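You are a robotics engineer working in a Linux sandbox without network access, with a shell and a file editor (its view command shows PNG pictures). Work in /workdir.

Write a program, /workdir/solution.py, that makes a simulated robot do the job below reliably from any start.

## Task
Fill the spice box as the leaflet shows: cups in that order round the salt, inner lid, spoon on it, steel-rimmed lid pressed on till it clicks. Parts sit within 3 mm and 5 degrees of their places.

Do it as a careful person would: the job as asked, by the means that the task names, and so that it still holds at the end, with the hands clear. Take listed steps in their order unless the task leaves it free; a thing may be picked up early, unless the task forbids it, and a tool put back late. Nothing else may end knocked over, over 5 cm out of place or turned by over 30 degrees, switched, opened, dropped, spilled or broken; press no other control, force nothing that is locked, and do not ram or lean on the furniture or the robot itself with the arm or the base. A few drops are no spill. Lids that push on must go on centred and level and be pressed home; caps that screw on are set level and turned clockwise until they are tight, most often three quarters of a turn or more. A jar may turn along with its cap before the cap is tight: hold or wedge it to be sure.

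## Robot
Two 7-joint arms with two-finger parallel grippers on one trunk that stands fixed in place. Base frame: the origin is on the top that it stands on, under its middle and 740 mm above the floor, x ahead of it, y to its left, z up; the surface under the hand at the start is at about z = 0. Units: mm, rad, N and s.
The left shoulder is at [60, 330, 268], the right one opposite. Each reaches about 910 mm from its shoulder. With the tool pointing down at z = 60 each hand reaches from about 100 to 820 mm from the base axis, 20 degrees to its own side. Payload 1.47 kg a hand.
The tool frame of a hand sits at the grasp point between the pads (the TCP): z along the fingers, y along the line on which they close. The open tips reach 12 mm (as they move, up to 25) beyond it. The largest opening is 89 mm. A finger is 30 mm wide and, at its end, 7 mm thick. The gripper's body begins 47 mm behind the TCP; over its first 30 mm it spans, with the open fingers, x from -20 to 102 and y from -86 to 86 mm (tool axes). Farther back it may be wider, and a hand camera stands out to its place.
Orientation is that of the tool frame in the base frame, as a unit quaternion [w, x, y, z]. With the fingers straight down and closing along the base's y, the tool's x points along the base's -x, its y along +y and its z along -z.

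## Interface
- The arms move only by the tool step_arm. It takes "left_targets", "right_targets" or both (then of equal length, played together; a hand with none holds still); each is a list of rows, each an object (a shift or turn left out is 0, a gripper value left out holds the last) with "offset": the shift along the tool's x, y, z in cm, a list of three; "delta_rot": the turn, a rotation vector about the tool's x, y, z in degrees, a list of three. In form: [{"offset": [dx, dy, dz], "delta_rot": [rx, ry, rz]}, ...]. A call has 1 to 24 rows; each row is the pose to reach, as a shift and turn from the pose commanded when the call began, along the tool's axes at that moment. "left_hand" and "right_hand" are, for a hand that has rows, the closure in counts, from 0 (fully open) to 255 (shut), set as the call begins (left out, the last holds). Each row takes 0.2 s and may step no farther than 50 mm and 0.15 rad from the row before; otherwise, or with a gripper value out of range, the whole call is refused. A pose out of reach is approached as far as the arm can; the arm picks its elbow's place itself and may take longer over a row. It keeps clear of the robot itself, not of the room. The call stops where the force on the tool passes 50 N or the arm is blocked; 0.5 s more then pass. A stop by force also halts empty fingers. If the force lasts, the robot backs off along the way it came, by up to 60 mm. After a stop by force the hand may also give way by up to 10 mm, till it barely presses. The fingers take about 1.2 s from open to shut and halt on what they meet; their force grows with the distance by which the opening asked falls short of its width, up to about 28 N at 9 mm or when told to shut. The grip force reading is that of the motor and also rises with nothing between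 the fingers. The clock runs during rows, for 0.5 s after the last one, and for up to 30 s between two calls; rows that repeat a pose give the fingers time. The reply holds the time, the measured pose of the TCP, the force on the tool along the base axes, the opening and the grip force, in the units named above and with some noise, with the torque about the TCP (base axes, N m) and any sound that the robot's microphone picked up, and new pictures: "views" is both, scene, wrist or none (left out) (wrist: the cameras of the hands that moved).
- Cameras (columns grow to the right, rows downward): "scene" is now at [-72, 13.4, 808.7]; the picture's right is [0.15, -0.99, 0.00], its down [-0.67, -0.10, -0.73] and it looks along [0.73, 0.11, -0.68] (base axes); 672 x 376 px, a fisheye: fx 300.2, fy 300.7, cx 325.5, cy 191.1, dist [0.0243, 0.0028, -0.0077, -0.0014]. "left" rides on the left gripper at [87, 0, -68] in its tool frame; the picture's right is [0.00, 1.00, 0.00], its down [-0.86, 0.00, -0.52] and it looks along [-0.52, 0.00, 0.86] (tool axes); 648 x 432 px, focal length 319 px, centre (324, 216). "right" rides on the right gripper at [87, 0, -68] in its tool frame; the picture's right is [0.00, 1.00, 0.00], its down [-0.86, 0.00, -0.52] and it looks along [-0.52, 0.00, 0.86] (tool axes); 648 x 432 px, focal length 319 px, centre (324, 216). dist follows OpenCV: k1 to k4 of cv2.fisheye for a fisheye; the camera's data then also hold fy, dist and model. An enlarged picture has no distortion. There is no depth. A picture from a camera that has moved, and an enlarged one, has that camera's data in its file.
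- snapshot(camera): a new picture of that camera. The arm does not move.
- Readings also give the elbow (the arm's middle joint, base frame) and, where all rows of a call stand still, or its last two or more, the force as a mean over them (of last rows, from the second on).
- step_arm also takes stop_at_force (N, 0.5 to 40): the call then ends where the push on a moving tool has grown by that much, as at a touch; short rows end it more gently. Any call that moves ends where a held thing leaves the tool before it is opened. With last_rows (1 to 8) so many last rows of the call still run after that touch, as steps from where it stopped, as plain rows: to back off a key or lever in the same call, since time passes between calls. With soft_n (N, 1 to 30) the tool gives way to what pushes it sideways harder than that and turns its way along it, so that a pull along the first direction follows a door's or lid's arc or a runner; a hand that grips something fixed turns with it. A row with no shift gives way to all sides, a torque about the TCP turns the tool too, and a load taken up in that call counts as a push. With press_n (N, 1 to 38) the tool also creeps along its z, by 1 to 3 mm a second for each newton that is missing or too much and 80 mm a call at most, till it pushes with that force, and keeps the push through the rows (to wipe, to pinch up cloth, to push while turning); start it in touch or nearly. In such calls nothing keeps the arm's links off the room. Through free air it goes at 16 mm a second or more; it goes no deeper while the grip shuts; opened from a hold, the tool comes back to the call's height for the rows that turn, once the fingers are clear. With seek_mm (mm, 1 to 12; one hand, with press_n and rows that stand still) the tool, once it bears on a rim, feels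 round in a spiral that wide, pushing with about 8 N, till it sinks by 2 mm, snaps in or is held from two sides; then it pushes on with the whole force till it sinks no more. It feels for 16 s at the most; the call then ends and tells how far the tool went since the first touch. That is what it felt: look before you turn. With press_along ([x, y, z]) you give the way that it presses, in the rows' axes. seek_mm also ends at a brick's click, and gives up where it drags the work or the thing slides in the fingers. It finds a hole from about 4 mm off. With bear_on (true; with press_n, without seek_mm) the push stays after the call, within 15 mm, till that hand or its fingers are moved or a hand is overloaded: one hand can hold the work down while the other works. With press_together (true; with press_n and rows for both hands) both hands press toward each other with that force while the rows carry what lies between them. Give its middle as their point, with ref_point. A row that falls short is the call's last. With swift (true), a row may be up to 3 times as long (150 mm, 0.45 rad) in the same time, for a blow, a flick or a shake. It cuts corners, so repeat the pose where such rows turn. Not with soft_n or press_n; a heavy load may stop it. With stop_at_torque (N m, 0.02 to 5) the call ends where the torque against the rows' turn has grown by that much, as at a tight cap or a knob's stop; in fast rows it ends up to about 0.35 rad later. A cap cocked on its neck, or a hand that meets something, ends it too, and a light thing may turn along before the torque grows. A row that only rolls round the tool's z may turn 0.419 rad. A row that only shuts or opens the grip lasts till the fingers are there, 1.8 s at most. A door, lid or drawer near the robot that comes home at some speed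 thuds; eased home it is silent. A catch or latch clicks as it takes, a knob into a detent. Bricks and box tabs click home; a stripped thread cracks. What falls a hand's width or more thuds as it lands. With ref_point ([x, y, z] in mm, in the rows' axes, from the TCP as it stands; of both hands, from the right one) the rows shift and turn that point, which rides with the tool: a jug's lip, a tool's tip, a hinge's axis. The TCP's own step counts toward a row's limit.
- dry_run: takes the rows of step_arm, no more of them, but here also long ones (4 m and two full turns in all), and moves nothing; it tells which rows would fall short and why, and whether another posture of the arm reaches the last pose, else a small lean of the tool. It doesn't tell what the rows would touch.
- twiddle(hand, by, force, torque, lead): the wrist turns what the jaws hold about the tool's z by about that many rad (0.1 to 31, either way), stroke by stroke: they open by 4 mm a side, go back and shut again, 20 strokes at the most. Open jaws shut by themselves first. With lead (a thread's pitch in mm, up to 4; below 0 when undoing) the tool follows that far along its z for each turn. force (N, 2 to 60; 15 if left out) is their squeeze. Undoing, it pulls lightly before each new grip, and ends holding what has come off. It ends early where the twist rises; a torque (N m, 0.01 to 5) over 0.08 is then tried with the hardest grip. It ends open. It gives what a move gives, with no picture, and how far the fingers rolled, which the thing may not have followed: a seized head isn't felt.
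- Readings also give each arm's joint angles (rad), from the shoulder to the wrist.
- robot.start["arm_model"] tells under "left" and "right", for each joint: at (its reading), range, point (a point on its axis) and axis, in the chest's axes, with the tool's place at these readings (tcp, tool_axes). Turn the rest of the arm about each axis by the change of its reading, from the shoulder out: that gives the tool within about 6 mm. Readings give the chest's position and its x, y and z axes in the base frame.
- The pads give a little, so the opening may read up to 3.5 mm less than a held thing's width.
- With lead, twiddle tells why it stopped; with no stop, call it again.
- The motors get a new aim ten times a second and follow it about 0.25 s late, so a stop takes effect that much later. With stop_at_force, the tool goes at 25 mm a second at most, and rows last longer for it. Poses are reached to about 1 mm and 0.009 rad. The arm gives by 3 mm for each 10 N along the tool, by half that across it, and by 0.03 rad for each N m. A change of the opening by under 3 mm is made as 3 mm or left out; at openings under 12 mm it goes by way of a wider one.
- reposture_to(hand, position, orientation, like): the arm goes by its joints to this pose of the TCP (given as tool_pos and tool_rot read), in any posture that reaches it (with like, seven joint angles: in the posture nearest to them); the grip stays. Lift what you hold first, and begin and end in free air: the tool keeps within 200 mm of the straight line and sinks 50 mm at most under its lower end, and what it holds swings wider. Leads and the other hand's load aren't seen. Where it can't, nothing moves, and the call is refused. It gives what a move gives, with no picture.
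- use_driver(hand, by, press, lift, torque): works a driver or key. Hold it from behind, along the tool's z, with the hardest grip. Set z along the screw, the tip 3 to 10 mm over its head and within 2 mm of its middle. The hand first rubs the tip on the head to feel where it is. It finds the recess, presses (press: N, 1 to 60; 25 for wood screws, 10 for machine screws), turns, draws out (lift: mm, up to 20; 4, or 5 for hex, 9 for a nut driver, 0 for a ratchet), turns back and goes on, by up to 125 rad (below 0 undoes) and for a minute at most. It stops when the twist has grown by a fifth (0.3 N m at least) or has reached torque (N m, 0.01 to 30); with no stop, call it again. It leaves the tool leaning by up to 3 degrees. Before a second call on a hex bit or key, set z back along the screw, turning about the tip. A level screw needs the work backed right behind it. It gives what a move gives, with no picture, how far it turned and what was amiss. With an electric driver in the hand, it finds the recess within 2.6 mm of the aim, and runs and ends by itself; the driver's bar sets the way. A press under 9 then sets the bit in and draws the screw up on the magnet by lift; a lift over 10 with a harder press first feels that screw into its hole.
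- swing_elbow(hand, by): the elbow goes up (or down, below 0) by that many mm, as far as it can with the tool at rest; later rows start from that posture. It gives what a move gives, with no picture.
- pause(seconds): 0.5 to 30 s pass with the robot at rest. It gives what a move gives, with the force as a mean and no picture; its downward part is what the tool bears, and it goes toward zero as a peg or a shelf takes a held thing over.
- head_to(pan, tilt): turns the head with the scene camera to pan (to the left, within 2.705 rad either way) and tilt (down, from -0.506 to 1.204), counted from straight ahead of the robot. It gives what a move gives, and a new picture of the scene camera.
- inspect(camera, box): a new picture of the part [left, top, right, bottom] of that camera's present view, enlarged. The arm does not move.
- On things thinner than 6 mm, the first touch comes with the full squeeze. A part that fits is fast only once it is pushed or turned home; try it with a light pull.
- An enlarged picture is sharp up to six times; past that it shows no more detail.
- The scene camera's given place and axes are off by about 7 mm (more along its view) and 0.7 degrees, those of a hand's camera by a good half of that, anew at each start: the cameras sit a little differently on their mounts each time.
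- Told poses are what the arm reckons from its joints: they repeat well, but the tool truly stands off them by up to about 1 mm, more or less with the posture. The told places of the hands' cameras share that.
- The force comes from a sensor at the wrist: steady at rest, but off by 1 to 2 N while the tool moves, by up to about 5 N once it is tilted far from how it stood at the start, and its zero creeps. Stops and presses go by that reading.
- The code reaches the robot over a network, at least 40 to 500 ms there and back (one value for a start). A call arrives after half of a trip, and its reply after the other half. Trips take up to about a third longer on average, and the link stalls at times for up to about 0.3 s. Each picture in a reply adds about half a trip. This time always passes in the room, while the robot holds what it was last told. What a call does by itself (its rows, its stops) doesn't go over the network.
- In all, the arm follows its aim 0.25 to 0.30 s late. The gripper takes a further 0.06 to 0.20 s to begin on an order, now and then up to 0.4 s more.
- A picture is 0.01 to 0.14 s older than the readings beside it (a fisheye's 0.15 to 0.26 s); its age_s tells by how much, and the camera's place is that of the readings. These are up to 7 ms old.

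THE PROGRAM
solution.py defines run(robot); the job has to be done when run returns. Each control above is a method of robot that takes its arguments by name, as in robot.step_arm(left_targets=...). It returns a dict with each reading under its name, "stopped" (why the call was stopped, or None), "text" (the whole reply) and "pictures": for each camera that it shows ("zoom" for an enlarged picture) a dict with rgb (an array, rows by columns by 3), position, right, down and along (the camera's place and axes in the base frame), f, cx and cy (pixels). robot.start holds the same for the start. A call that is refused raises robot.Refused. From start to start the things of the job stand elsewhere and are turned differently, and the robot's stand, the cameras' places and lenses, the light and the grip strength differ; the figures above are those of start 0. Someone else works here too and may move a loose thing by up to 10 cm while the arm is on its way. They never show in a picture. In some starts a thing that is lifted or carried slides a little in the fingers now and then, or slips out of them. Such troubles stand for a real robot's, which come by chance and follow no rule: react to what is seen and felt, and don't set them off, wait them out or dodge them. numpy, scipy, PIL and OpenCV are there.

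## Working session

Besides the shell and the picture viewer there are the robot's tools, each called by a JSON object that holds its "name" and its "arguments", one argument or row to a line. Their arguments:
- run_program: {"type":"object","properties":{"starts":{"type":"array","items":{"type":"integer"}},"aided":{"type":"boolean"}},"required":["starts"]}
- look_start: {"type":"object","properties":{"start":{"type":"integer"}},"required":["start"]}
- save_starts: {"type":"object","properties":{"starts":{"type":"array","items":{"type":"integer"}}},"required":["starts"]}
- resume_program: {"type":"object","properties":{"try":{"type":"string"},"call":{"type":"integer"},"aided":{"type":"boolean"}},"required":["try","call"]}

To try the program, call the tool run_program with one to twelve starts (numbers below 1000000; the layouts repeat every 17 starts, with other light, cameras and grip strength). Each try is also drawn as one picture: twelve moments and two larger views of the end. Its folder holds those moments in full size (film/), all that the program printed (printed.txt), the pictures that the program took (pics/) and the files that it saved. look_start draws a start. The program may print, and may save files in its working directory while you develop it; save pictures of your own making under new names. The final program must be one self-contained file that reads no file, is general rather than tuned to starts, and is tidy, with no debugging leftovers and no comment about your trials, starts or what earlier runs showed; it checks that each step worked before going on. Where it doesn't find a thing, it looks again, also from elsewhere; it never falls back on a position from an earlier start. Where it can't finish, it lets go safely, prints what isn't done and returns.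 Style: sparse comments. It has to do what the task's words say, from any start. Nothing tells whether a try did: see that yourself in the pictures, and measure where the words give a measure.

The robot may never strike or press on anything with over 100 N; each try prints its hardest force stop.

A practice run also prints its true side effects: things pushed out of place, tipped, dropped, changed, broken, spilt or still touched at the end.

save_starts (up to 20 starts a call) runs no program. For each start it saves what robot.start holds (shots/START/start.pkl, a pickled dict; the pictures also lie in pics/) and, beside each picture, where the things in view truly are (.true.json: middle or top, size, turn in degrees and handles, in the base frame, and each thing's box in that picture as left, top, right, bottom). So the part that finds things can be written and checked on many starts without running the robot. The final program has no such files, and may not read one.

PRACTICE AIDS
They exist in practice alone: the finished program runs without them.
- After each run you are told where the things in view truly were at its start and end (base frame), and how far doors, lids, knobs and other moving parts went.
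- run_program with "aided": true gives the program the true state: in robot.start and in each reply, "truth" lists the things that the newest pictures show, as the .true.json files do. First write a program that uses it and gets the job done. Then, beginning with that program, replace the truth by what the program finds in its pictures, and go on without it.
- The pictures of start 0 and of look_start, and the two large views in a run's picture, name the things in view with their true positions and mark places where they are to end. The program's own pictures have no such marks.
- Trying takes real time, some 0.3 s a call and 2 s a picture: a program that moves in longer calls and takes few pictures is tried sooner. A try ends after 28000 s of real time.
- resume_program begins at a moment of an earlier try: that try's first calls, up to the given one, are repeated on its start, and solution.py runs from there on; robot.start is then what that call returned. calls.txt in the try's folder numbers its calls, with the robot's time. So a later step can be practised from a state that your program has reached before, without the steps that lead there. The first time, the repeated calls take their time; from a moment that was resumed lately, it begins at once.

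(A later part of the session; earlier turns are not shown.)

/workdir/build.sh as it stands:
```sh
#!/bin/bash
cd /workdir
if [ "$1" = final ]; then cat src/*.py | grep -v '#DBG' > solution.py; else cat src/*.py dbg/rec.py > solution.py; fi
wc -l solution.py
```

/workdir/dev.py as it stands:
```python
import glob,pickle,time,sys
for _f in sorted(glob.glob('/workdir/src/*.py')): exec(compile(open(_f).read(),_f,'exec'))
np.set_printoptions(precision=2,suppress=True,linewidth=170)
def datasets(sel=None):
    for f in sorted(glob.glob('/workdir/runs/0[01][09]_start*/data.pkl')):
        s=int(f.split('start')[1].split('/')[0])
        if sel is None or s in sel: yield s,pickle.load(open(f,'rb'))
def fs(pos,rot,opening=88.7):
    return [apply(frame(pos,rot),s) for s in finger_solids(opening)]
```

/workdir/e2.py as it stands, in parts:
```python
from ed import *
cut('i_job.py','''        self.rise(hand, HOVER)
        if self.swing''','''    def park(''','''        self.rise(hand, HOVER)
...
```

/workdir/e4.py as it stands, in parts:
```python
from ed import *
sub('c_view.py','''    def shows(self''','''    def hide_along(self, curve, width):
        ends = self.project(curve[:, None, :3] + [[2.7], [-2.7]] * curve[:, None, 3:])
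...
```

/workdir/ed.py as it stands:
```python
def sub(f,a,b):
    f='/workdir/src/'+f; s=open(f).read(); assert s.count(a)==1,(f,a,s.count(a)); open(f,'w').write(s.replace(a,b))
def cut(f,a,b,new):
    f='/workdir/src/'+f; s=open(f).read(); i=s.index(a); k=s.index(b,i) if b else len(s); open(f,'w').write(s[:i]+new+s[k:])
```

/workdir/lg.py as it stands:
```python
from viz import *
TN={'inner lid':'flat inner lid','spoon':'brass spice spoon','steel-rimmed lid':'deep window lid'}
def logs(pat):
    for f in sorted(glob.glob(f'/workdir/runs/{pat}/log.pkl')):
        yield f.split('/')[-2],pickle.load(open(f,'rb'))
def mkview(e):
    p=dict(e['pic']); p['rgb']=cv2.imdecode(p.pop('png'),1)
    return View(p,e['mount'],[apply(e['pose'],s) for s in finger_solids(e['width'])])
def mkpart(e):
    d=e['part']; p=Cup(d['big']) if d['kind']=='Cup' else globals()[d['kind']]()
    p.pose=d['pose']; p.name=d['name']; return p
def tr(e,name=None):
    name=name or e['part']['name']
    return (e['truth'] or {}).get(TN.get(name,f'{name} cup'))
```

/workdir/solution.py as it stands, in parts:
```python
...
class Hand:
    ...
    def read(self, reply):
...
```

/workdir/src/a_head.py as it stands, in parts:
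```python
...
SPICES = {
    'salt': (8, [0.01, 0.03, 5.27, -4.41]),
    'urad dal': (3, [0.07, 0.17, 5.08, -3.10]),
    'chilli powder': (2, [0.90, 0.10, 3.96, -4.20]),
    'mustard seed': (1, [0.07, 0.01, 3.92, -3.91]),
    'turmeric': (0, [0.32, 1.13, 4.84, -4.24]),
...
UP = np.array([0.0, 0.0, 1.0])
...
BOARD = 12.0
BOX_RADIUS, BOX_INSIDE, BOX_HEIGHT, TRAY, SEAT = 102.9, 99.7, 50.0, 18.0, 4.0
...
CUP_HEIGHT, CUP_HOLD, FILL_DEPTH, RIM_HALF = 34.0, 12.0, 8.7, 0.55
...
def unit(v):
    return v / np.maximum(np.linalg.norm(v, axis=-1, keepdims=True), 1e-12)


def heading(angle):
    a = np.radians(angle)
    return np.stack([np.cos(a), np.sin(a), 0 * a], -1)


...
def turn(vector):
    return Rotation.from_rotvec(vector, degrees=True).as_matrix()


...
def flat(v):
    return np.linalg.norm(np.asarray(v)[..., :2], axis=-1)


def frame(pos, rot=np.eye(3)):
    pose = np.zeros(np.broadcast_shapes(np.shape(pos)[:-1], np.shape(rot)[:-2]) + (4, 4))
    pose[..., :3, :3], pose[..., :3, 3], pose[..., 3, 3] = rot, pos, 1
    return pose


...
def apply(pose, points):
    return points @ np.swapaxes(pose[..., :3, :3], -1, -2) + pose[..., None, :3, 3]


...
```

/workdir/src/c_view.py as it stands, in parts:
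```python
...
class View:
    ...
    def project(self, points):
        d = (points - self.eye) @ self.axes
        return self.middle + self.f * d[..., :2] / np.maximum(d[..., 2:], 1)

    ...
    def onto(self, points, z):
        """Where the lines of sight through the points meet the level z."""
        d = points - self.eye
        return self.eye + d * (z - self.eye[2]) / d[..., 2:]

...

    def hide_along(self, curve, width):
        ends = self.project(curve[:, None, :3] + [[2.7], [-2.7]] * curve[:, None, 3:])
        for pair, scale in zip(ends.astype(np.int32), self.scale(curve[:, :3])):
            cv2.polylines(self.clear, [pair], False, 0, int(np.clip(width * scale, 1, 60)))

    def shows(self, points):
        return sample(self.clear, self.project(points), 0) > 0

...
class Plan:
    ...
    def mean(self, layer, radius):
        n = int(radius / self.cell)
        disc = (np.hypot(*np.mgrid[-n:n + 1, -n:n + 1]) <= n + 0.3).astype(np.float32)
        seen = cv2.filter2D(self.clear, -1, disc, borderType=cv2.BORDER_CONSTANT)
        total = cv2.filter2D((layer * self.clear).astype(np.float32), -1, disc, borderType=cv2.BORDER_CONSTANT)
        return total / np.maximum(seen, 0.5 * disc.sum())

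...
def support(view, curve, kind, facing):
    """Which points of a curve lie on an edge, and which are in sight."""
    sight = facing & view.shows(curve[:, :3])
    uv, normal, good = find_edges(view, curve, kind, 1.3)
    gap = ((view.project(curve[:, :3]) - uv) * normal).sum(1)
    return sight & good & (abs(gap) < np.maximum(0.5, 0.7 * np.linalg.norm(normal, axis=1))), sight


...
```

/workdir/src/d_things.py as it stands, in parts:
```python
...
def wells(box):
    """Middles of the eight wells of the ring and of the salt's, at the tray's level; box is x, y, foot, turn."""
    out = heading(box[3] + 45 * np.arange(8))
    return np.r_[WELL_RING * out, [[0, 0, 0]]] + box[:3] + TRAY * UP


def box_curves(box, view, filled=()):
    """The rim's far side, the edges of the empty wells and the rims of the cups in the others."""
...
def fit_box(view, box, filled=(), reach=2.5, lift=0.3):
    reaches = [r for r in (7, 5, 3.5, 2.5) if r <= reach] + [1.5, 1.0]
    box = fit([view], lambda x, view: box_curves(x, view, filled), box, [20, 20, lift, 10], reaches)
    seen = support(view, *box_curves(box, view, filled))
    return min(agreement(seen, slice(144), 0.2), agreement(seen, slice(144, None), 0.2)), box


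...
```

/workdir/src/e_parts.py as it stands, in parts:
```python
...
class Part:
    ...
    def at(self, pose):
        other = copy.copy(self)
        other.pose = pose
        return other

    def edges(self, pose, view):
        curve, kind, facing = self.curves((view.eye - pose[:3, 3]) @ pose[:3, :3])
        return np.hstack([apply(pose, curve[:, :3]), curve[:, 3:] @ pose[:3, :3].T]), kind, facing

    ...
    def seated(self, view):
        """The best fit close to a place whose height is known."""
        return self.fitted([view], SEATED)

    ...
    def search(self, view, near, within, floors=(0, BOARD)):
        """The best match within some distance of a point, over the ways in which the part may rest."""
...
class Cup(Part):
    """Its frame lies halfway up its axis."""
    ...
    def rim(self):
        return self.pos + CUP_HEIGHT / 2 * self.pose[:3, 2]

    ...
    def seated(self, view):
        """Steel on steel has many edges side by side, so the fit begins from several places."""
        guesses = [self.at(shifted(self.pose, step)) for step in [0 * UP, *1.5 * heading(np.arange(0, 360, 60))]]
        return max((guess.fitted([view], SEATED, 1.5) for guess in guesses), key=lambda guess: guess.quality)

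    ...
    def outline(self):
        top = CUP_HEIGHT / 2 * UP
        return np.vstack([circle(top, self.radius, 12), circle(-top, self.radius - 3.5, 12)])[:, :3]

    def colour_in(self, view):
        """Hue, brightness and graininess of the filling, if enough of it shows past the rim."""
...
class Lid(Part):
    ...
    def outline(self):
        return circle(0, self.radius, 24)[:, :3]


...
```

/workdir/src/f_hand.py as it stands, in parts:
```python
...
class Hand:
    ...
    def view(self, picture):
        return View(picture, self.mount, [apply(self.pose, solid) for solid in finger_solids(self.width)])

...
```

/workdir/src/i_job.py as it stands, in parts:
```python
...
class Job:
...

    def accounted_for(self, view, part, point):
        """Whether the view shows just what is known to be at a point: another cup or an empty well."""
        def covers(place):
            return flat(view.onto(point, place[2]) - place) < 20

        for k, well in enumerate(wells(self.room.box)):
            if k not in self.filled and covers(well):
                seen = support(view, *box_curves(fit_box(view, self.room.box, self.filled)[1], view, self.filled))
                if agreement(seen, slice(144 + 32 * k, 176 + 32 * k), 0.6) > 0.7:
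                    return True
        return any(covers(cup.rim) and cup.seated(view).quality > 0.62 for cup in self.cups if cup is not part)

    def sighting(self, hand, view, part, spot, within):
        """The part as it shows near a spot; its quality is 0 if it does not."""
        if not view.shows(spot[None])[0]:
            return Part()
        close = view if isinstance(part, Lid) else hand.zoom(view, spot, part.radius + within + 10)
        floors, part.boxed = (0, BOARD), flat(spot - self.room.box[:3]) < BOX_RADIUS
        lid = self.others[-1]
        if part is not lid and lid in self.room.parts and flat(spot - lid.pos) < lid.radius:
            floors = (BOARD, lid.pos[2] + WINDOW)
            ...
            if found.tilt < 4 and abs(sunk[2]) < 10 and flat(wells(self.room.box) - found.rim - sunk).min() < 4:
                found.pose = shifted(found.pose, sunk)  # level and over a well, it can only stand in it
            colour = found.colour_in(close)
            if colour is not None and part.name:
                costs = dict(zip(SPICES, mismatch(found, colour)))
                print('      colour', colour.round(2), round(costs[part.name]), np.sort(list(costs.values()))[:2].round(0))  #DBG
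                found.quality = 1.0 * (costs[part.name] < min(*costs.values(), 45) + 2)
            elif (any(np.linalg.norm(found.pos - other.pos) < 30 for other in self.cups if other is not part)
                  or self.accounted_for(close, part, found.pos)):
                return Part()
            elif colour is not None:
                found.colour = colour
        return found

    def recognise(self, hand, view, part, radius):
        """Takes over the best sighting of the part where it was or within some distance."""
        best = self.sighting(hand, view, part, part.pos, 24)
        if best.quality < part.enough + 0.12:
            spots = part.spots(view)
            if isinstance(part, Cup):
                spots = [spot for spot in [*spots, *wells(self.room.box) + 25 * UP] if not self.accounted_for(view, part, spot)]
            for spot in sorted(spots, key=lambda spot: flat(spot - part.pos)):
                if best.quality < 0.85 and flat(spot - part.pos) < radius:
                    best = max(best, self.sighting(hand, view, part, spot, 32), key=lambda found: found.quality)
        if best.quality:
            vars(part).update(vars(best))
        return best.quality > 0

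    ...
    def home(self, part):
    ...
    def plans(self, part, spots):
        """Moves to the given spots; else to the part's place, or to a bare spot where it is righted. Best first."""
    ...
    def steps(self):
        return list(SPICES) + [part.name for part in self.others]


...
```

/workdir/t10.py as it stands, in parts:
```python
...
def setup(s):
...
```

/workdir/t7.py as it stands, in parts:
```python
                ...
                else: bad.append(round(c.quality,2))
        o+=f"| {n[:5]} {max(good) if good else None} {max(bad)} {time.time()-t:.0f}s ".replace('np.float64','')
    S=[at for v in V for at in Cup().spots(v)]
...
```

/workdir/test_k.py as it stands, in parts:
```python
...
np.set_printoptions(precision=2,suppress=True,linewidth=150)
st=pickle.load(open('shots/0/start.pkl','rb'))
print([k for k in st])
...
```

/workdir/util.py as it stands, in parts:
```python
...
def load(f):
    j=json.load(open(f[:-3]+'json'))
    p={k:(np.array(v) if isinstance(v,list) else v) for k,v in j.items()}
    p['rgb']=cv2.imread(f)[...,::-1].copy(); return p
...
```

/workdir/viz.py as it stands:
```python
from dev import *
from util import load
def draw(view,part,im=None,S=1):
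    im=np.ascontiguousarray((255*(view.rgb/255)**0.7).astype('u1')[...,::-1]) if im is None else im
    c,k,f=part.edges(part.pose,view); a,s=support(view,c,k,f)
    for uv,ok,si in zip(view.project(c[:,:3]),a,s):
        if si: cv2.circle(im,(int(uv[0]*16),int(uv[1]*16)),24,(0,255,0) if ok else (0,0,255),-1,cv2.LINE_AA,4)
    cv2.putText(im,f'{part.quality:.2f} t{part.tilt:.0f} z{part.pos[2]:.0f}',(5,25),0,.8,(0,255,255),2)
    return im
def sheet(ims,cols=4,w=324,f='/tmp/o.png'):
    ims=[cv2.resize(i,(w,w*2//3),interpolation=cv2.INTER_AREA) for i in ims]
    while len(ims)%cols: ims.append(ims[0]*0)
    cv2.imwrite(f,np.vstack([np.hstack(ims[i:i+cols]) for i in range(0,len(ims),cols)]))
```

```bash
cd /workdir && cat /tmp/bash_jobs.1000/6791005e2724/stdout; cat > t61.py <<'EOF'
from dev import *
R=pickle.load(open(sys.argv[1],'rb'))
def cls(r,k):
    q,pos,tilt,rej=r[5][k]; t=r[3]
    if q<0.66 or rej: return 'none'
    if t is not None and np.linalg.norm(pos-t[0])<12 and abs(tilt-t[1])<25: return 'true'
    return 'FALSE'
from collections import Counter
n=len(R[0][5])
for k in range(n): print(k,Counter((bool(r[3] is not None and r[4]<32),cls(r,k)) for r in R))
for r in R:
    c=[cls(r,k) for k in range(n)]
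    if c[-1]=='FALSE' or (c[0]=='true' and c[-1]!='true'): print(r[0],r[1],r[2][:6],r[3] and (r[3][0].astype(int),r[3][1]),r[4] and round(r[4]),c,[(round(x[0],2),x[1].astype(int),round(x[2]),x[3]) for x in r[5]])
EOF
python t61.py r60.pkl | sed 's/array//g; s/np.float64//g' | cut -c1-230
```

```text
real	19m50.535s
user	38m35.123s
sys	0m2.858s
0 Counter({(False, 'none'): 143, (True, 'true'): 42, (False, 'FALSE'): 40, (True, 'FALSE'): 8, (True, 'none'): 7, (False, 'true'): 2})
1 Counter({(False, 'none'): 118, (False, 'FALSE'): 65, (True, 'true'): 38, (True, 'FALSE'): 11, (True, 'none'): 8, (False, 'true'): 2})
2 020_start131 salt (([340, -50,  33]), 0) 12 ['true', 'FALSE'] [((0.8), ([340, -49,  32]), 0, False), ((0.86), ([339, -60,  60]), 152, None)]
10 020_start135 urad d (([ 340, -121,   43]), 114) 43 ['none', 'FALSE'] [((0.71), ([341, -49,  94]), 26, True), ((0.68), ([337, -53,  65]), 110, None)]
18 020_start135 urad d (([ 340, -121,   43]), 114) 42 ['FALSE', 'FALSE'] [((0.71), ([340, -53,  69]), 178, None), ((0.71), ([340, -53,  69]), 178, None)]
42 021_start142 turmer (([312, 235,  32]), 84) 234 ['none', 'FALSE'] [((0.71), ([304, -12,  44]), 0, True), ((0.7), ([305,  -3,  70]), 147, None)]
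72 022_start162 cumin  (([410, 152,  67]), 99) 100 ['FALSE', 'FALSE'] [((0.74), ([342, 213,  68]), 142, None), ((0.71), ([343, 214,  55]), 143, None)]
74 022_start162 cumin  (([410, 152,  67]), 99) 129 ['none', 'FALSE'] [((0.84), ([340, 217,  32]), 0, True), ((0.71), ([337, 211,  65]), 147, None)]
76 022_start162 cumin  (([410, 152,  67]), 99) 147 ['none', 'FALSE'] [((0.73), ([298, 198,  42]), 4, True), ((0.66), ([295, 200,  39]), 115, None)]
80 022_start162 cumin  (([410, 152,  67]), 99) 129 ['none', 'FALSE'] [((0.82), ([294, 196,  42]), 0, True), ((0.82), ([297, 196,  53]), 175, None)]
82 022_start162 cumin  (([410, 152,  67]), 99) 113 ['none', 'FALSE'] [((0.96), ([341, 217,  31]), 0, True), ((0.69), ([341, 218,  37]), 176, None)]
84 022_start162 cumin  (([410, 152,  67]), 99) 129 ['none', 'FALSE'] [((0.82), ([339,  81,  31]), 0, True), ((0.79), ([298, 107,  65]), 174, None)]
94 022_start162 cumin  (([410, 152,  67]), 99) 131 ['none', 'FALSE'] [((0.85), ([291, 103,  40]), 0, True), ((0.76), ([297, 107,  65]), 174, None)]
96 022_start162 cumin  (([410, 152,  67]), 99) 131 ['none', 'FALSE'] [((0.77), ([297, 199,  53]), 8, True), ((0.83), ([297, 200,  55]), 179, None)]
104 022_start162 cumin  (([410, 152,  67]), 99) 55 ['none', 'FALSE'] [((0.95), ([387, 196,  29]), 0, True), ((0.69), ([387, 195,  54]), 176, None)]
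106 022_start162 cumin  (([410, 152,  67]), 99) 106 ['none', 'FALSE'] [((0.76), ([338,  83,  36]), 0, True), ((0.7), ([338,  88,  55]), 152, None)]
108 022_start162 cumin  (([410, 152,  67]), 99) 89 ['none', 'FALSE'] [((0.9), ([341, 216,  31]), 1, True), ((0.77), ([349, 210,  61]), 142, None)]
110 022_start162 cumin  (([410, 152,  67]), 99) 126 ['none', 'FALSE'] [((0.93), ([341, 216,  31]), 1, True), ((0.73), ([301, 197,  42]), 147, None)]
112 022_start162 cumin  (([410, 152,  67]), 99) 126 ['FALSE', 'FALSE'] [((0.91), ([347,  87,  56]), 143, None), ((0.73), ([344,  84,  42]), 149, None)]
118 022_start162 cumin  (([410, 152,  67]), 99) 135 ['none', 'FALSE'] [((0.52), ([330, 122,  87]), 110, None), ((0.71), ([327,  49,  41]), 145, None)]
120 022_start162 cumin  (([410, 152,  67]), 99) 131 ['none', 'FALSE'] [((0.71), ([321, 145,  75]), 0, True), ((0.7), ([327, 147,  60]), 145, None)]
124 022_start162 cumin  (([410, 152,  67]), 99) 136 ['none', 'FALSE'] [((0.83), ([292, 100,  44]), 15, True), ((0.83), ([299, 103,  71]), 176, None)]
130 022_start162 cumin  (([410, 152,  67]), 99) 136 ['none', 'FALSE'] [((0.97), ([291, 102,  30]), 1, True), ((0.68), ([297, 105,  53]), 147, None)]
138 022_start162 cumin  (([410, 152,  67]), 99) 137 ['none', 'FALSE'] [((0.83), ([292, 102,  40]), 0, True), ((0.76), ([297, 104,  58]), 177, None)]
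140 022_start162 cumin  (([410, 152,  67]), 99) 108 ['none', 'FALSE'] [((0.88), ([341, 217,  31]), 0, True), ((0.77), ([342, 203,  91]), 154, None)]
144 022_start162 cumin  (([410, 152,  67]), 99) 108 ['none', 'FALSE'] [((0.89), ([341, 217,  31]), 0, True), ((0.74), ([341, 203,  91]), 153, None)]
146 022_start162 cumin  (([410, 152,  67]), 99) 144 ['FALSE', 'FALSE'] [((0.72), ([281, 143,  70]), 178, None), ((0.68), ([280, 145,  44]), 179, None)]
148 022_start162 cumin  (([410, 152,  67]), 99) 131 ['none', 'FALSE'] [((0.73), ([294, 194,  43]), 0, True), ((0.66), ([292, 194,  51]), 141, None)]
154 022_start162 cumin  (([410, 152,  67]), 99) 150 ['none', 'FALSE'] [((0.86), ([292, 197,  31]), 0, True), ((0.74), ([307, 197,  49]), 146, None)]
156 022_start162 cumin  (([410, 152,  67]), 99) 122 ['none', 'FALSE'] [((0.81), ([343,  84,  37]), 1, True), ((0.74), ([345,  86,  43]), 142, None)]
158 022_start162 cumin  (([410, 152,  67]), 99) 80 ['none', 'FALSE'] [((0.86), ([389, 101,  32]), 0, True), ((0.74), ([345,  89,  50]), 170, None)]
160 022_start162 cumin  (([410, 152,  67]), 99) 85 ['none', 'FALSE'] [((0.8), ([341,  81,  42]), 0, True), ((0.66), ([346,  82,  56]), 141, None)]
162 022_start162 cumin  (([410, 152,  67]), 99) 125 ['none', 'FALSE'] [((0.84), ([297, 194,  40]), 4, True), ((0.9), ([305, 183,  73]), 147, None)]
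176 022_start162 cumin  (([410, 152,  67]), 99) 146 ['none', 'FALSE'] [((0.88), ([339,  83,  34]), 0, True), ((0.71), ([289, 113,  54]), 143, None)]
178 022_start162 cumin  (([410, 152,  67]), 99) 144 ['none', 'FALSE'] [((0.57), ([279, 148,  77]), 148, None), ((0.72), ([278, 147,  35]), 178, None)]
188 022_start162 cumin  (([410, 152,  67]), 99) 129 ['none', 'FALSE'] [((0.85), ([342, 216,  32]), 0, True), ((0.68), ([335, 205,  81]), 141, None)]
198 022_start168 salt (([341,  50,  33]), 0) 97 ['none', 'FALSE'] [((0.62), ([294,  49,  82]), 26, None), ((0.66), ([294,  52,  83]), 26, None)]
202 022_start170 cumin  (([413, -20,  67]), 0) 117 ['none', 'FALSE'] [((0.84), ([339,  17,  32]), 0, True), ((0.74), ([334,  10,  62]), 153, None)]
206 022_start170 cumin  (([413, -20,  67]), 0) 149 ['none', 'FALSE'] [((0.87), ([ 337, -117,   34]), 0, True), ((0.83), ([ 332, -107,   59]), 147, None)]
210 023_start171 urad d (([ 229, -395,   32]), 84) 220 ['FALSE', 'FALSE'] [((0.72), ([ 302, -230,   69]), 178, None), ((0.79), ([ 285, -190,   70]), 177, None)]
220 023_start171 urad d (([ 229, -395,   32]), 84) 284 ['none', 'FALSE'] [((0.61), ([ 344, -149,   42]), 115, None), ((0.76), ([ 342, -180,   81]), 148, None)]
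224 023_start171 urad d (([ 229, -395,   32]), 84) 286 ['none', 'FALSE'] [((0.61), ([ 342, -177,   75]), 117, None), ((0.72), ([ 340, -160,   54]), 144, None)]
228 023_start171 urad d (([ 229, -395,   32]), 84) 325 ['none', 'FALSE'] [((0.45), ([ 389, -155,   48]), 139, None), ((0.77), ([ 391, -154,   47]), 143, None)]
242 023_start172 salt (([340, -50,  33]), 0) 2 ['FALSE', 'FALSE'] [((0.84), ([342, -49,  46]), 6, False), ((0.76), ([342, -48,  45]), 7, False)]
244 023_start172 chilli (([72, 96, 20]), 84) 223 ['none', 'FALSE'] [((0.9), ([292,  -1,  34]), 0, True), ((0.72), ([287,   5,  52]), 141, None)]
248 023_start173 turmer (([ 177, -314,   17]), 180) 332 ['none', 'FALSE'] [((0.83), ([342, -30,  32]), 0, True), ((0.7), ([351, -40,  59]), 143, None)]
252 023_start173 turmer (([ 177, -314,   17]), 180) 248 ['none', 'FALSE'] [((0.61), ([358, -94,  74]), 117, None), ((0.68), ([358, -94,  74]), 112, None)]
256 023_start173 turmer (([ 177, -314,   17]), 180) 298 ['FALSE', 'FALSE'] [((0.82), ([305, -52,  67]), 147, None), ((0.72), ([302, -47,  43]), 146, None)]
258 023_start173 cumin  (([510, -41,  32]), 84) 126 ['none', 'FALSE'] [((0.87), ([ 387, -144,   33]), 0, True), ((0.82), ([402, -94,  59]), 147, None)]
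260 023_start173 cumin  (([510, -41,  32]), 84) 183 ['none', 'FALSE'] [((0.91), ([ 338, -166,   31]), 2, True), ((0.8), ([ 341, -147,   57]), 117, None)]
262 023_start174 cardam (([ 386, -194,   64]), 60) 10 ['FALSE', 'FALSE'] [((0.75), ([ 385, -198,   66]), 112, None), ((0.66), ([ 385, -191,   56]), 112, None)]
268 023_start174 cumin  (([478, -75,  32]), 84) 81 ['none', 'FALSE'] [((0.88), ([ 389, -104,   31]), 1, True), ((0.7), ([ 382, -105,   60]), 148, None)]
274 023_start176 cumin  (([428, -37,  67]), 54) 99 ['none', 'FALSE'] [((0.82), ([355,   0,  31]), 0, True), ((0.7), ([353,  -4,  57]), 149, None)]
278 023_start176 cumin  (([428, -37,  67]), 54) 29 ['FALSE', 'FALSE'] [((0.89), ([ 398, -114,   33]), 0, None), ((0.68), ([424, -35,  69]), 82, None)]
284 023_start176 cumin  (([428, -37,  67]), 54) 45 ['FALSE', 'FALSE'] [((0.75), ([428, -35,  71]), 88, None), ((0.75), ([428, -35,  72]), 89, None)]
314 023_start176 cumin  (([428, -37,  67]), 54) 64 ['FALSE', 'FALSE'] [((0.86), ([354,   0,  32]), 0, None), ((0.72), ([378,   2,  56]), 117, None)]
318 023_start176 cumin  (([428, -37,  67]), 54) 45 ['none', 'FALSE'] [((0.64), ([428, -35,  71]), 89, None), ((0.75), ([428, -40,  70]), 89, None)]
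320 023_start176 cumin  (([428, -37,  67]), 54) 34 ['FALSE', 'FALSE'] [((0.84), ([ 398, -114,   32]), 0, None), ((0.7), ([428, -40,  70]), 89, None)]
326 023_start176 cumin  (([428, -37,  67]), 54) 49 ['FALSE', 'FALSE'] [((0.72), ([429, -35,  72]), 88, None), ((0.68), ([387, -53,  51]), 86, None)]
328 023_start176 cumin  (([428, -37,  67]), 54) 33 ['FALSE', 'FALSE'] [((0.84), ([ 398, -114,   33]), 0, None), ((0.69), ([428, -40,  70]), 89, None)]
336 023_start176 cumin  (([428, -37,  67]), 54) 42 ['FALSE', 'FALSE'] [((0.73), ([434, -38,  74]), 90, None), ((0.77), ([434, -38,  75]), 89, None)]
338 023_start176 cumin  (([428, -37,  67]), 54) 29 ['FALSE', 'FALSE'] [((0.88), ([355,   0,  32]), 0, None), ((0.69), ([421,  11,  79]), 119, None)]
344 023_start177 salt (([ 340, -151,   33]), 0) 2 ['FALSE', 'FALSE'] [((0.81), ([ 352, -171,   64]), 179, None), ((0.8), ([ 352, -171,   64]), 179, None)]
350 023_start179 turmer (([273, 149,  33]), 0) 53 ['none', 'FALSE'] [((0.67), ([356, 148,  72]), 24, True), ((0.74), ([362, 145,  78]), 154, None)]
362 023_start180 red le (([ 176, -231,   20]), 84) 284 ['none', 'FALSE'] [((0.87), ([338,  14,  33]), 0, True), ((0.79), ([332,   8,  46]), 118, None)]
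372 023_start180 red le (([ 178, -141,   20]), 84) 172 ['none', 'FALSE'] [((0.77), ([ 339, -113,   39]), 1, True), ((0.66), ([ 345, -113,   36]), 87, None)]
374 023_start180 red le (([ 178, -141,   20]), 84) 232 ['none', 'FALSE'] [((0.97), ([407, -49,  32]), 0, True), ((0.74), ([391, -91,  37]), 145, None)]
382 023_start180 red le (([ 178, -141,   20]), 84) 167 ['none', 'FALSE'] [((0.74), ([293,   0,  42]), 0, True), ((0.66), ([299,   0,  74]), 146, None)]
390 023_start180 red le (([ 178, -141,   20]), 84) 166 ['none', 'FALSE'] [((0.79), ([291,   0,  53]), 22, True), ((0.69), ([303,   1,  73]), 148, None)]
394 023_start180 red le (([ 178, -141,   20]), 84) 154 ['FALSE', 'FALSE'] [((0.76), ([349, -42,  65]), 145, None), ((0.84), ([358, -31,  88]), 152, None)]
398 023_start180 red le (([ 178, -141,   20]), 84) 220 ['FALSE', 'FALSE'] [((0.84), ([409, -37,  65]), 178, None), ((0.67), ([393, -78,  59]), 111, None)]
440 028_start211 chilli (([229,  65,  32]), 84) 178 ['none', 'FALSE'] [((0.77), ([ 295, -100,   43]), 4, True), ((0.8), ([300, -95,  69]), 177, None)]
446 028_start217 urad d (([293,  -3,  33]), 0) 2 ['true', 'FALSE'] [((0.77), ([293,  -3,  40]), 0, False), ((0.82), ([295,   0,  49]), 20, False)]
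452 028_start217 urad d (([293,  -3,  33]), 0) 2 ['true', 'FALSE'] [((0.77), ([293,  -3,  40]), 0, False), ((0.81), ([295,   0,  50]), 20, False)]
454 028_start217 urad d (([293,  -3,  33]), 0) 2 ['true', 'FALSE'] [((0.76), ([293,  -3,  40]), 0, False), ((0.85), ([294,   0,  46]), 18, False)]
458 028_start219 urad d (([293,  98,  33]), 0) 1 ['true', 'FALSE'] [((0.79), ([294,  95,  41]), 0, False), ((0.81), ([296,  98,  47]), 17, False)]
466 028_start220 salt (([340, -50,  33]), 0) 22 ['none', 'FALSE'] [((0.66), ([347, -65,  62]), 124, None), ((0.67), ([351, -79,  57]), 83, None)]
480 029_start209 cumin  (([501, -77,  32]), 84) 138 ['none', 'FALSE'] [((0.77), ([ 387, -197,   33]), 0, True), ((0.8), ([ 383, -195,   49]), 149, None)]
```

```bash
cd /workdir && cat > e5.py <<'EOF'
from ed import *
cut('c_view.py','    def hide_along','    def shows(self','')
EOF
python e5.py; cat > t62.py <<'EOF'
import os; os.environ['OMP_NUM_THREADS']='1'
from lg import *
import multiprocessing as mp
cv2.setNumThreads(1)
S=pickle.load(open('inbox.pkl','rb'))
def one(i):
    n,e,mid=S[i]; t=tr(e); box=e['box']
    v=mkview(e); p=mkpart(e); p.boxed=flat(mid-box[:3])<BOX_RADIUS
    floors=box[2]+np.array([SEAT,TRAY,SEAT+CUP_HEIGHT]) if p.boxed else (0,BOARD)
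    g=p.search(v,mid,30,floors)
    return i,g.pose,g.quality
if __name__=='__main__':
    with mp.Pool(2) as P: R=P.map(one,range(len(S)),2)
    pickle.dump(R,open('r62.pkl','wb'))
EOF
(time python t62.py) 2>&1 | tail -4
```

```text
Still running in the background as job /tmp/bash_jobs.1000/4727e9a6005d (pid 10998).
```

```bash
cd /workdir && cat > t63.py <<'EOF'
import os; os.environ['OMP_NUM_THREADS']='1'
from lg import *
from t10 import R as RB
import multiprocessing as mp
cv2.setNumThreads(1)
S=pickle.load(open('inbox.pkl','rb')); F=pickle.load(open('r62.pkl','rb'))
st=pickle.load(open('shots/0/start.pkl','rb'))
def shine(j,view,part,found):
    """share of known edges that show through the find"""
    filled=j.filled
    curve,kind,facing=box_curves(fit_box(view,j.room.box,filled)[1],view,filled)
    facing&=kind==0; facing[:144]=False
    sets=[(curve,kind,facing)]
    for cup in j.cups:
        if cup is not part and flat(view.onto(found.pos,cup.rim[2])-cup.rim)<60:
            s=cup.seated(view); c,k,f=s.edges(s.pose,view); sets.append((c[:64:2],k[:64:2],f[:64:2]))
    curve,kind,facing=map(np.concatenate,zip(*sets))
    hull=cv2.convexHull(view.project(apply(found.pose,1.12*found.outline())).astype(np.float32))
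    inside=np.array([cv2.pointPolygonTest(hull,tuple(uv),False)>0 for uv in view.project(curve[:,:3])])
    agree,sight=support(view,curve,kind,facing&inside)
    return int(agree.sum()),int(sight.sum())
def one(k):
    i,pose,q=F[k]; n,e,mid=S[i]; t=tr(e); v=mkview(e); p=mkpart(e); g=p.at(pose)
    if q<0.66 or g.colour_in(v) is not None: return None
    r=RB(); r.start=st; j=Job(r); j.room.box=e['box']
    for m in e['placed']:
        if m in SPICES and m!=p.name:
            c=Cup(m=='salt'); c.name=m; c.pose=j.home(c); j.cups.append(c); j.placed.append(c)
    near=any(np.linalg.norm(g.pos-o.pos)<30 for o in j.cups)
    acc=j.accounted_for(v,p,g.pos)
    true=bool(t and np.linalg.norm(g.pos-t['centre'])<14)
    return true,i,n,p.name[:5],round(q,2),g.pos.astype(int),round(g.tilt),t and t['tilt'],near,bool(acc),shine(j,v,p,g)
if __name__=='__main__':
    with mp.Pool(2) as P: R=[r for r in P.map(one,range(len(F)),2) if r]
    pickle.dump(R,open('r63.pkl','wb'))
    for true in (True,False):
        X=[r for r in R if r[0]==true]; print(true,len(X),'old rejects',sum(r[8] or r[9] for r in X))
        for th in (.45,.5,.55,.6,.65): print('  ',th,sum(r[10][0]>th*max(r[10][1],16) for r in X),sum(r[8] or r[10][0]>th*max(r[10][1],16) for r in X),sum(r[8] or r[9] or r[10][0]>th*max(r[10][1],16) for r in X))
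    for r in sorted(R,key=lambda r:r[0]):
        if r[0] and (r[8] or r[9] or r[10][0]>.4*max(r[10][1],16)) or not r[0] and not (r[8] or r[10][0]>.55*max(r[10][1],16)): print(*r)
EOF
time python t63.py
```

```text
True 48 old rejects 0
   0.45 4 4 4
   0.5 3 3 3
   0.55 3 3 3
   0.6 2 2 2
   0.65 2 2 2
False 100 old rejects 86
   0.45 98 98 98
   0.5 96 96 97
   0.55 95 95 96
   0.6 93 93 94
   0.65 89 89 91
False 219 023_start171 urad  0.76 [ 383 -232   71] 178 84 False False (12, 35)
False 315 023_start176 cumin 0.74 [234 -49  66] 164 54 False False (0, 0)
False 368 023_start180 red l 0.84 [285 -99  61] 175 84 False False (15, 32)
False 371 023_start180 red l 0.76 [345 -49  68] 179 84 False True (8, 9)
False 389 023_start180 red l 0.72 [343 -44  68] 115 84 False False (11, 21)
True 22 020_start135 urad  0.85 [ 341 -126   50] 116 114 False False (12, 25)
True 193 022_start162 cumin 0.95 [410 151  66] 98 99 False False (26, 38)
True 265 023_start174 carda 0.93 [ 386 -193   67] 59 60 False False (23, 32)
True 266 023_start174 carda 0.89 [ 386 -193   66] 59 60 False False (21, 35)
real	0m32.125s
user	1m0.296s
sys	0m1.400s
```

```bash
cd /workdir && python - <<'EOF'
import pickle
R=pickle.load(open('r63.pkl','rb'))
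for true in (True,False):
    X=[r for r in R if r[0]==true]
    for d in (.15,.2,.25,.3):
        for m in (12,16): print(true,len(X),d,m,sum(r[8] or r[10][0]/max(r[10][1],m)>r[4]-d for r in X),end=' | ')
    print()
EOF
cat > t64.py <<'EOF'
from t63 import *
def collect(f):
    return [(f.split('/')[-2],e) for e in pickle.load(open(f,'rb')) if e['stack'][0]=='look' and 'locate' in e['stack'] and e['part']['kind']=='Cup' and e['part']['name']
            and tr(e) and e['box'] is not None and flat(np.array(tr(e)['centre'])-e['box'][:3])<135 and (tr(e)['tilt']>5 or flat(np.array(tr(e)['centre'])-e['part']['pose'][:3,3])>10)]
def two(a):
    n,e=a; t=tr(e); v=mkview(e); p=mkpart(e); c0=np.array(t['centre'],float)
    if not v.shows(c0[None])[0]: return None
    r=RB(); r.start=st; j=Job(r); j.room.box=e['box']
    for m in e['placed']:
        if m in SPICES and m!=p.name:
            c=Cup(m=='salt'); c.name=m; c.pose=j.home(c); j.cups.append(c); j.placed.append(c)
    spots=[s for s in [*p.spots(v),*wells(j.room.box)+25*UP] if flat(s-j.room.box[:3])<150 and v.shows(s[None])[0]]
    old=[not j.accounted_for(v,p,s) for s in spots]
    sh=[shine(j,v,p,p.at(frame(v.onto(s,33)))) for s in spots]; sh=np.array([a/max(b,24) for a,b in sh])
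    d=np.array([flat(v.onto(s,c0[2])-c0) for s in spots])
    return n,p.name[:5],t['tilt'],len(spots),[(int(sum(k)),int(d[k].min()) if any(k) else 999) for k in (np.array(old),sh<.65,sh<.75,sh<.85)]
if __name__=='__main__':
    A=sum(map(collect,sorted(glob.glob('runs/02[0-9]*/log.pkl'))),[])
    with mp.Pool(2) as P: R=[r for r in P.map(two,A,2) if r]
    X=np.array([r[4] for r in R]); print(len(R),np.mean([r[3] for r in R]),X[:,:,0].mean(0),(X[:,:,1]<30).sum(0))
EOF
time python t64.py
```

```text
True 48 0.15 12 0 | True 48 0.15 16 0 | True 48 0.2 12 0 | True 48 0.2 16 0 | True 48 0.25 12 1 | True 48 0.25 16 1 | True 48 0.3 12 3 | True 48 0.3 16 3 | 
False 100 0.15 12 95 | False 100 0.15 16 94 | False 100 0.2 12 97 | False 100 0.2 16 96 | False 100 0.25 12 97 | False 100 0.25 16 96 | False 100 0.3 12 97 | False 100 0.3 16 97 | 
145 9.482758620689655 [3.76 4.41 5.68 7.41] [141 141 141 141]
real	5m15.542s
user	9m27.387s
sys	0m4.671s
```

```bash
cd /workdir && cat > e6.py <<'EOF'
from ed import *
cut('i_job.py','    def accounted_for','    def sighting','''    def showing(self, view, part, pose, least):
        """The share of known edges, of empty wells and other cups, that show although a cup at this pose would hide them."""
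        curve, kind, facing = box_curves(fit_box(view, self.room.box, self.filled)[1], view, self.filled)
        known = [(curve[144:], kind[144:], (facing & (kind == 0))[144:])]
        for cup in self.cups:
            if cup is not part and flat(view.onto(pose[:3, 3], cup.rim[2]) - cup.rim) < 60:
                known.append([values[:64:2] for values in cup.edges(cup.seated(view).pose, view)])
        curve, kind, facing = map(np.concatenate, zip(*known))
        hull = cv2.convexHull(view.project(apply(pose, 1.12 * part.outline())).astype(np.float32))
        within = [cv2.pointPolygonTest(hull, tuple(uv), False) > 0 for uv in view.project(curve[:, :3])]
        behind = (curve[:, :3] - pose[:3, 3]) @ unit(pose[:3, 3] - view.eye) > -12
        agree, sight = support(view, curve, kind, facing & within & behind)
        return agree.sum() / max(sight.sum(), least)

''')
sub('i_job.py','or self.accounted_for(close, part, found.pos)):','or self.showing(close, part, found.pose, 12) > found.quality - 0.2):')
cut('i_job.py','''            spots = part.spots(view)
            if isinstance(part, Cup):''','''        if best.quality:
''','''            cup = isinstance(part, Cup)
            spots = part.spots(view) + [*wells(self.room.box) + 25 * UP] * cup
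            for spot in sorted(spots, key=lambda spot: flat(spot - part.pos)):
                if best.quality > 0.85 or flat(spot - part.pos) > radius:
                    break
                if not cup or self.showing(view, part, frame(view.onto(spot, 55)), 24) < 0.65:
                    best = max(best, self.sighting(hand, view, part, spot, 32), key=lambda found: found.quality)
''')
EOF
python e6.py; grep -n "accounted_for" src/*.py; sed -e 's/acc=j.accounted_for(v,p,g.pos)/acc=False/; s/,shine(j,v,p,g)$/,j.showing(v,p,g.pose,12)/' t63.py | sed '/^if __name__/,$d' > t65.py; cat >> t65.py <<'EOF'
if __name__=='__main__':
    with mp.Pool(2) as P: R=[r for r in P.map(one,range(len(F)),2) if r]
    for true in (True,False):
        X=[r for r in R if r[0]==true]; print(true,len(X),[sum(r[8] or r[10]>r[4]-d for r in X) for d in (.15,.2,.25)])
EOF
python t65.py; sed -e 's/old=\[.*/old=[True]*len(spots)/; s/sh=\[shine.*/sh=np.array([j.showing(v,p,frame(v.onto(s,55)),24) for s in spots])/; s/sh<.65,sh<.75,sh<.85/sh<.55,sh<.65,sh<.75/' t64.py > t66.py; time python t66.py
```

```text
True 48 [np.int64(0), np.int64(0), np.int64(1)]
False 100 [np.int64(95), np.int64(97), np.int64(97)]
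145 9.482758620689655 [9.48 2.49 3.51 4.76] [141 128 139 141]
real	3m58.703s
user	7m14.426s
sys	0m4.502s
```

```bash
cd /workdir && sed -i 's/55)), 24) < 0.65/55)), 24) < 0.72/' src/i_job.py; cat > t67.py <<'EOF'
from t10 import *
from multiprocessing import Pool
import dev
cv2.setNumThreads(1)
def case(seed):
    rng=np.random.default_rng(seed); s=int(rng.choice([0,1,2,3,4,6,8,10,13,15])); j=setup(s); P={p.name:p for p in j.room.parts}
    k=int(rng.integers(1,8)); names=j.steps()
    if any(n not in P for n in names[:9]): return None
    for m in names[:k]: P[m].pose=j.home(P[m]); j.placed.append(P[m])
    p=P[names[k]]; W=wells(j.room.box); kind=rng.choice([0,110,84,180,25])
    empty=[w for w in range(8) if w not in j.filled and (kind or w!=SPICES[p.name][0])]
    w=rng.choice(empty)
    for _ in range(200):
        rot=turn(kind*heading(rng.uniform(0,360)))
        z={0:33,110:46,84:45,180:47,25:40}[kind]
        pose=frame(np.r_[W[w,:2]+rng.normal(0,{0:0,180:8}.get(kind,3),2),z],rot)
        pts=apply(pose,p.outline())
        if flat(pts-j.room.box[:3]).max()<99.5 and all(flat(pts[pts[:,2]<50]-o.pos).min()>o.radius-1 for o in j.placed): break
    else: return None
    p.pose=pose; p.boxed=True
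    nb=sum((w+d)%8 in j.filled for d in (1,-1))
    return j,p,int(kind),nb
def one(seed):
    c=case(seed)
    if c is None: return None
    j,p,kind,nb=c; out=[]
    for extra in (20,12,8):
        Cup.opening=property(lambda self,e=extra:self.width+e)
        pl=j.plans(p,None); out.append(len(pl)>0)
    return kind,nb,out
if __name__=='__main__':
    with Pool(2) as Pl: R=[r for r in Pl.map(one,range(int(sys.argv[1]))) if r]
    for kind in (0,25,84,110,180):
        for nb in (0,1,2):
            X=[r[2] for r in R if r[:2]==(kind,nb)]
            if X: print(kind,nb,len(X),np.sum(X,0))
EOF
time OMP_NUM_THREADS=1 python t67.py 160
```

```text
0 0 13 [13 13 13]
0 1 9 [0 0 0]
25 0 13 [3 3 5]
25 1 9 [2 2 3]
84 0 13 [6 5 5]
84 1 11 [0 0 0]
110 0 15 [4 4 4]
110 1 13 [0 0 0]
180 0 12 [8 8 9]
180 1 18 [3 3 3]
real	2m46.586s
user	4m59.253s
sys	0m0.544s
```

```bash
cd /workdir && ./build.sh && python -c "import ast;ast.parse(open('solution.py').read())"
```

```text
1775 solution.py
```

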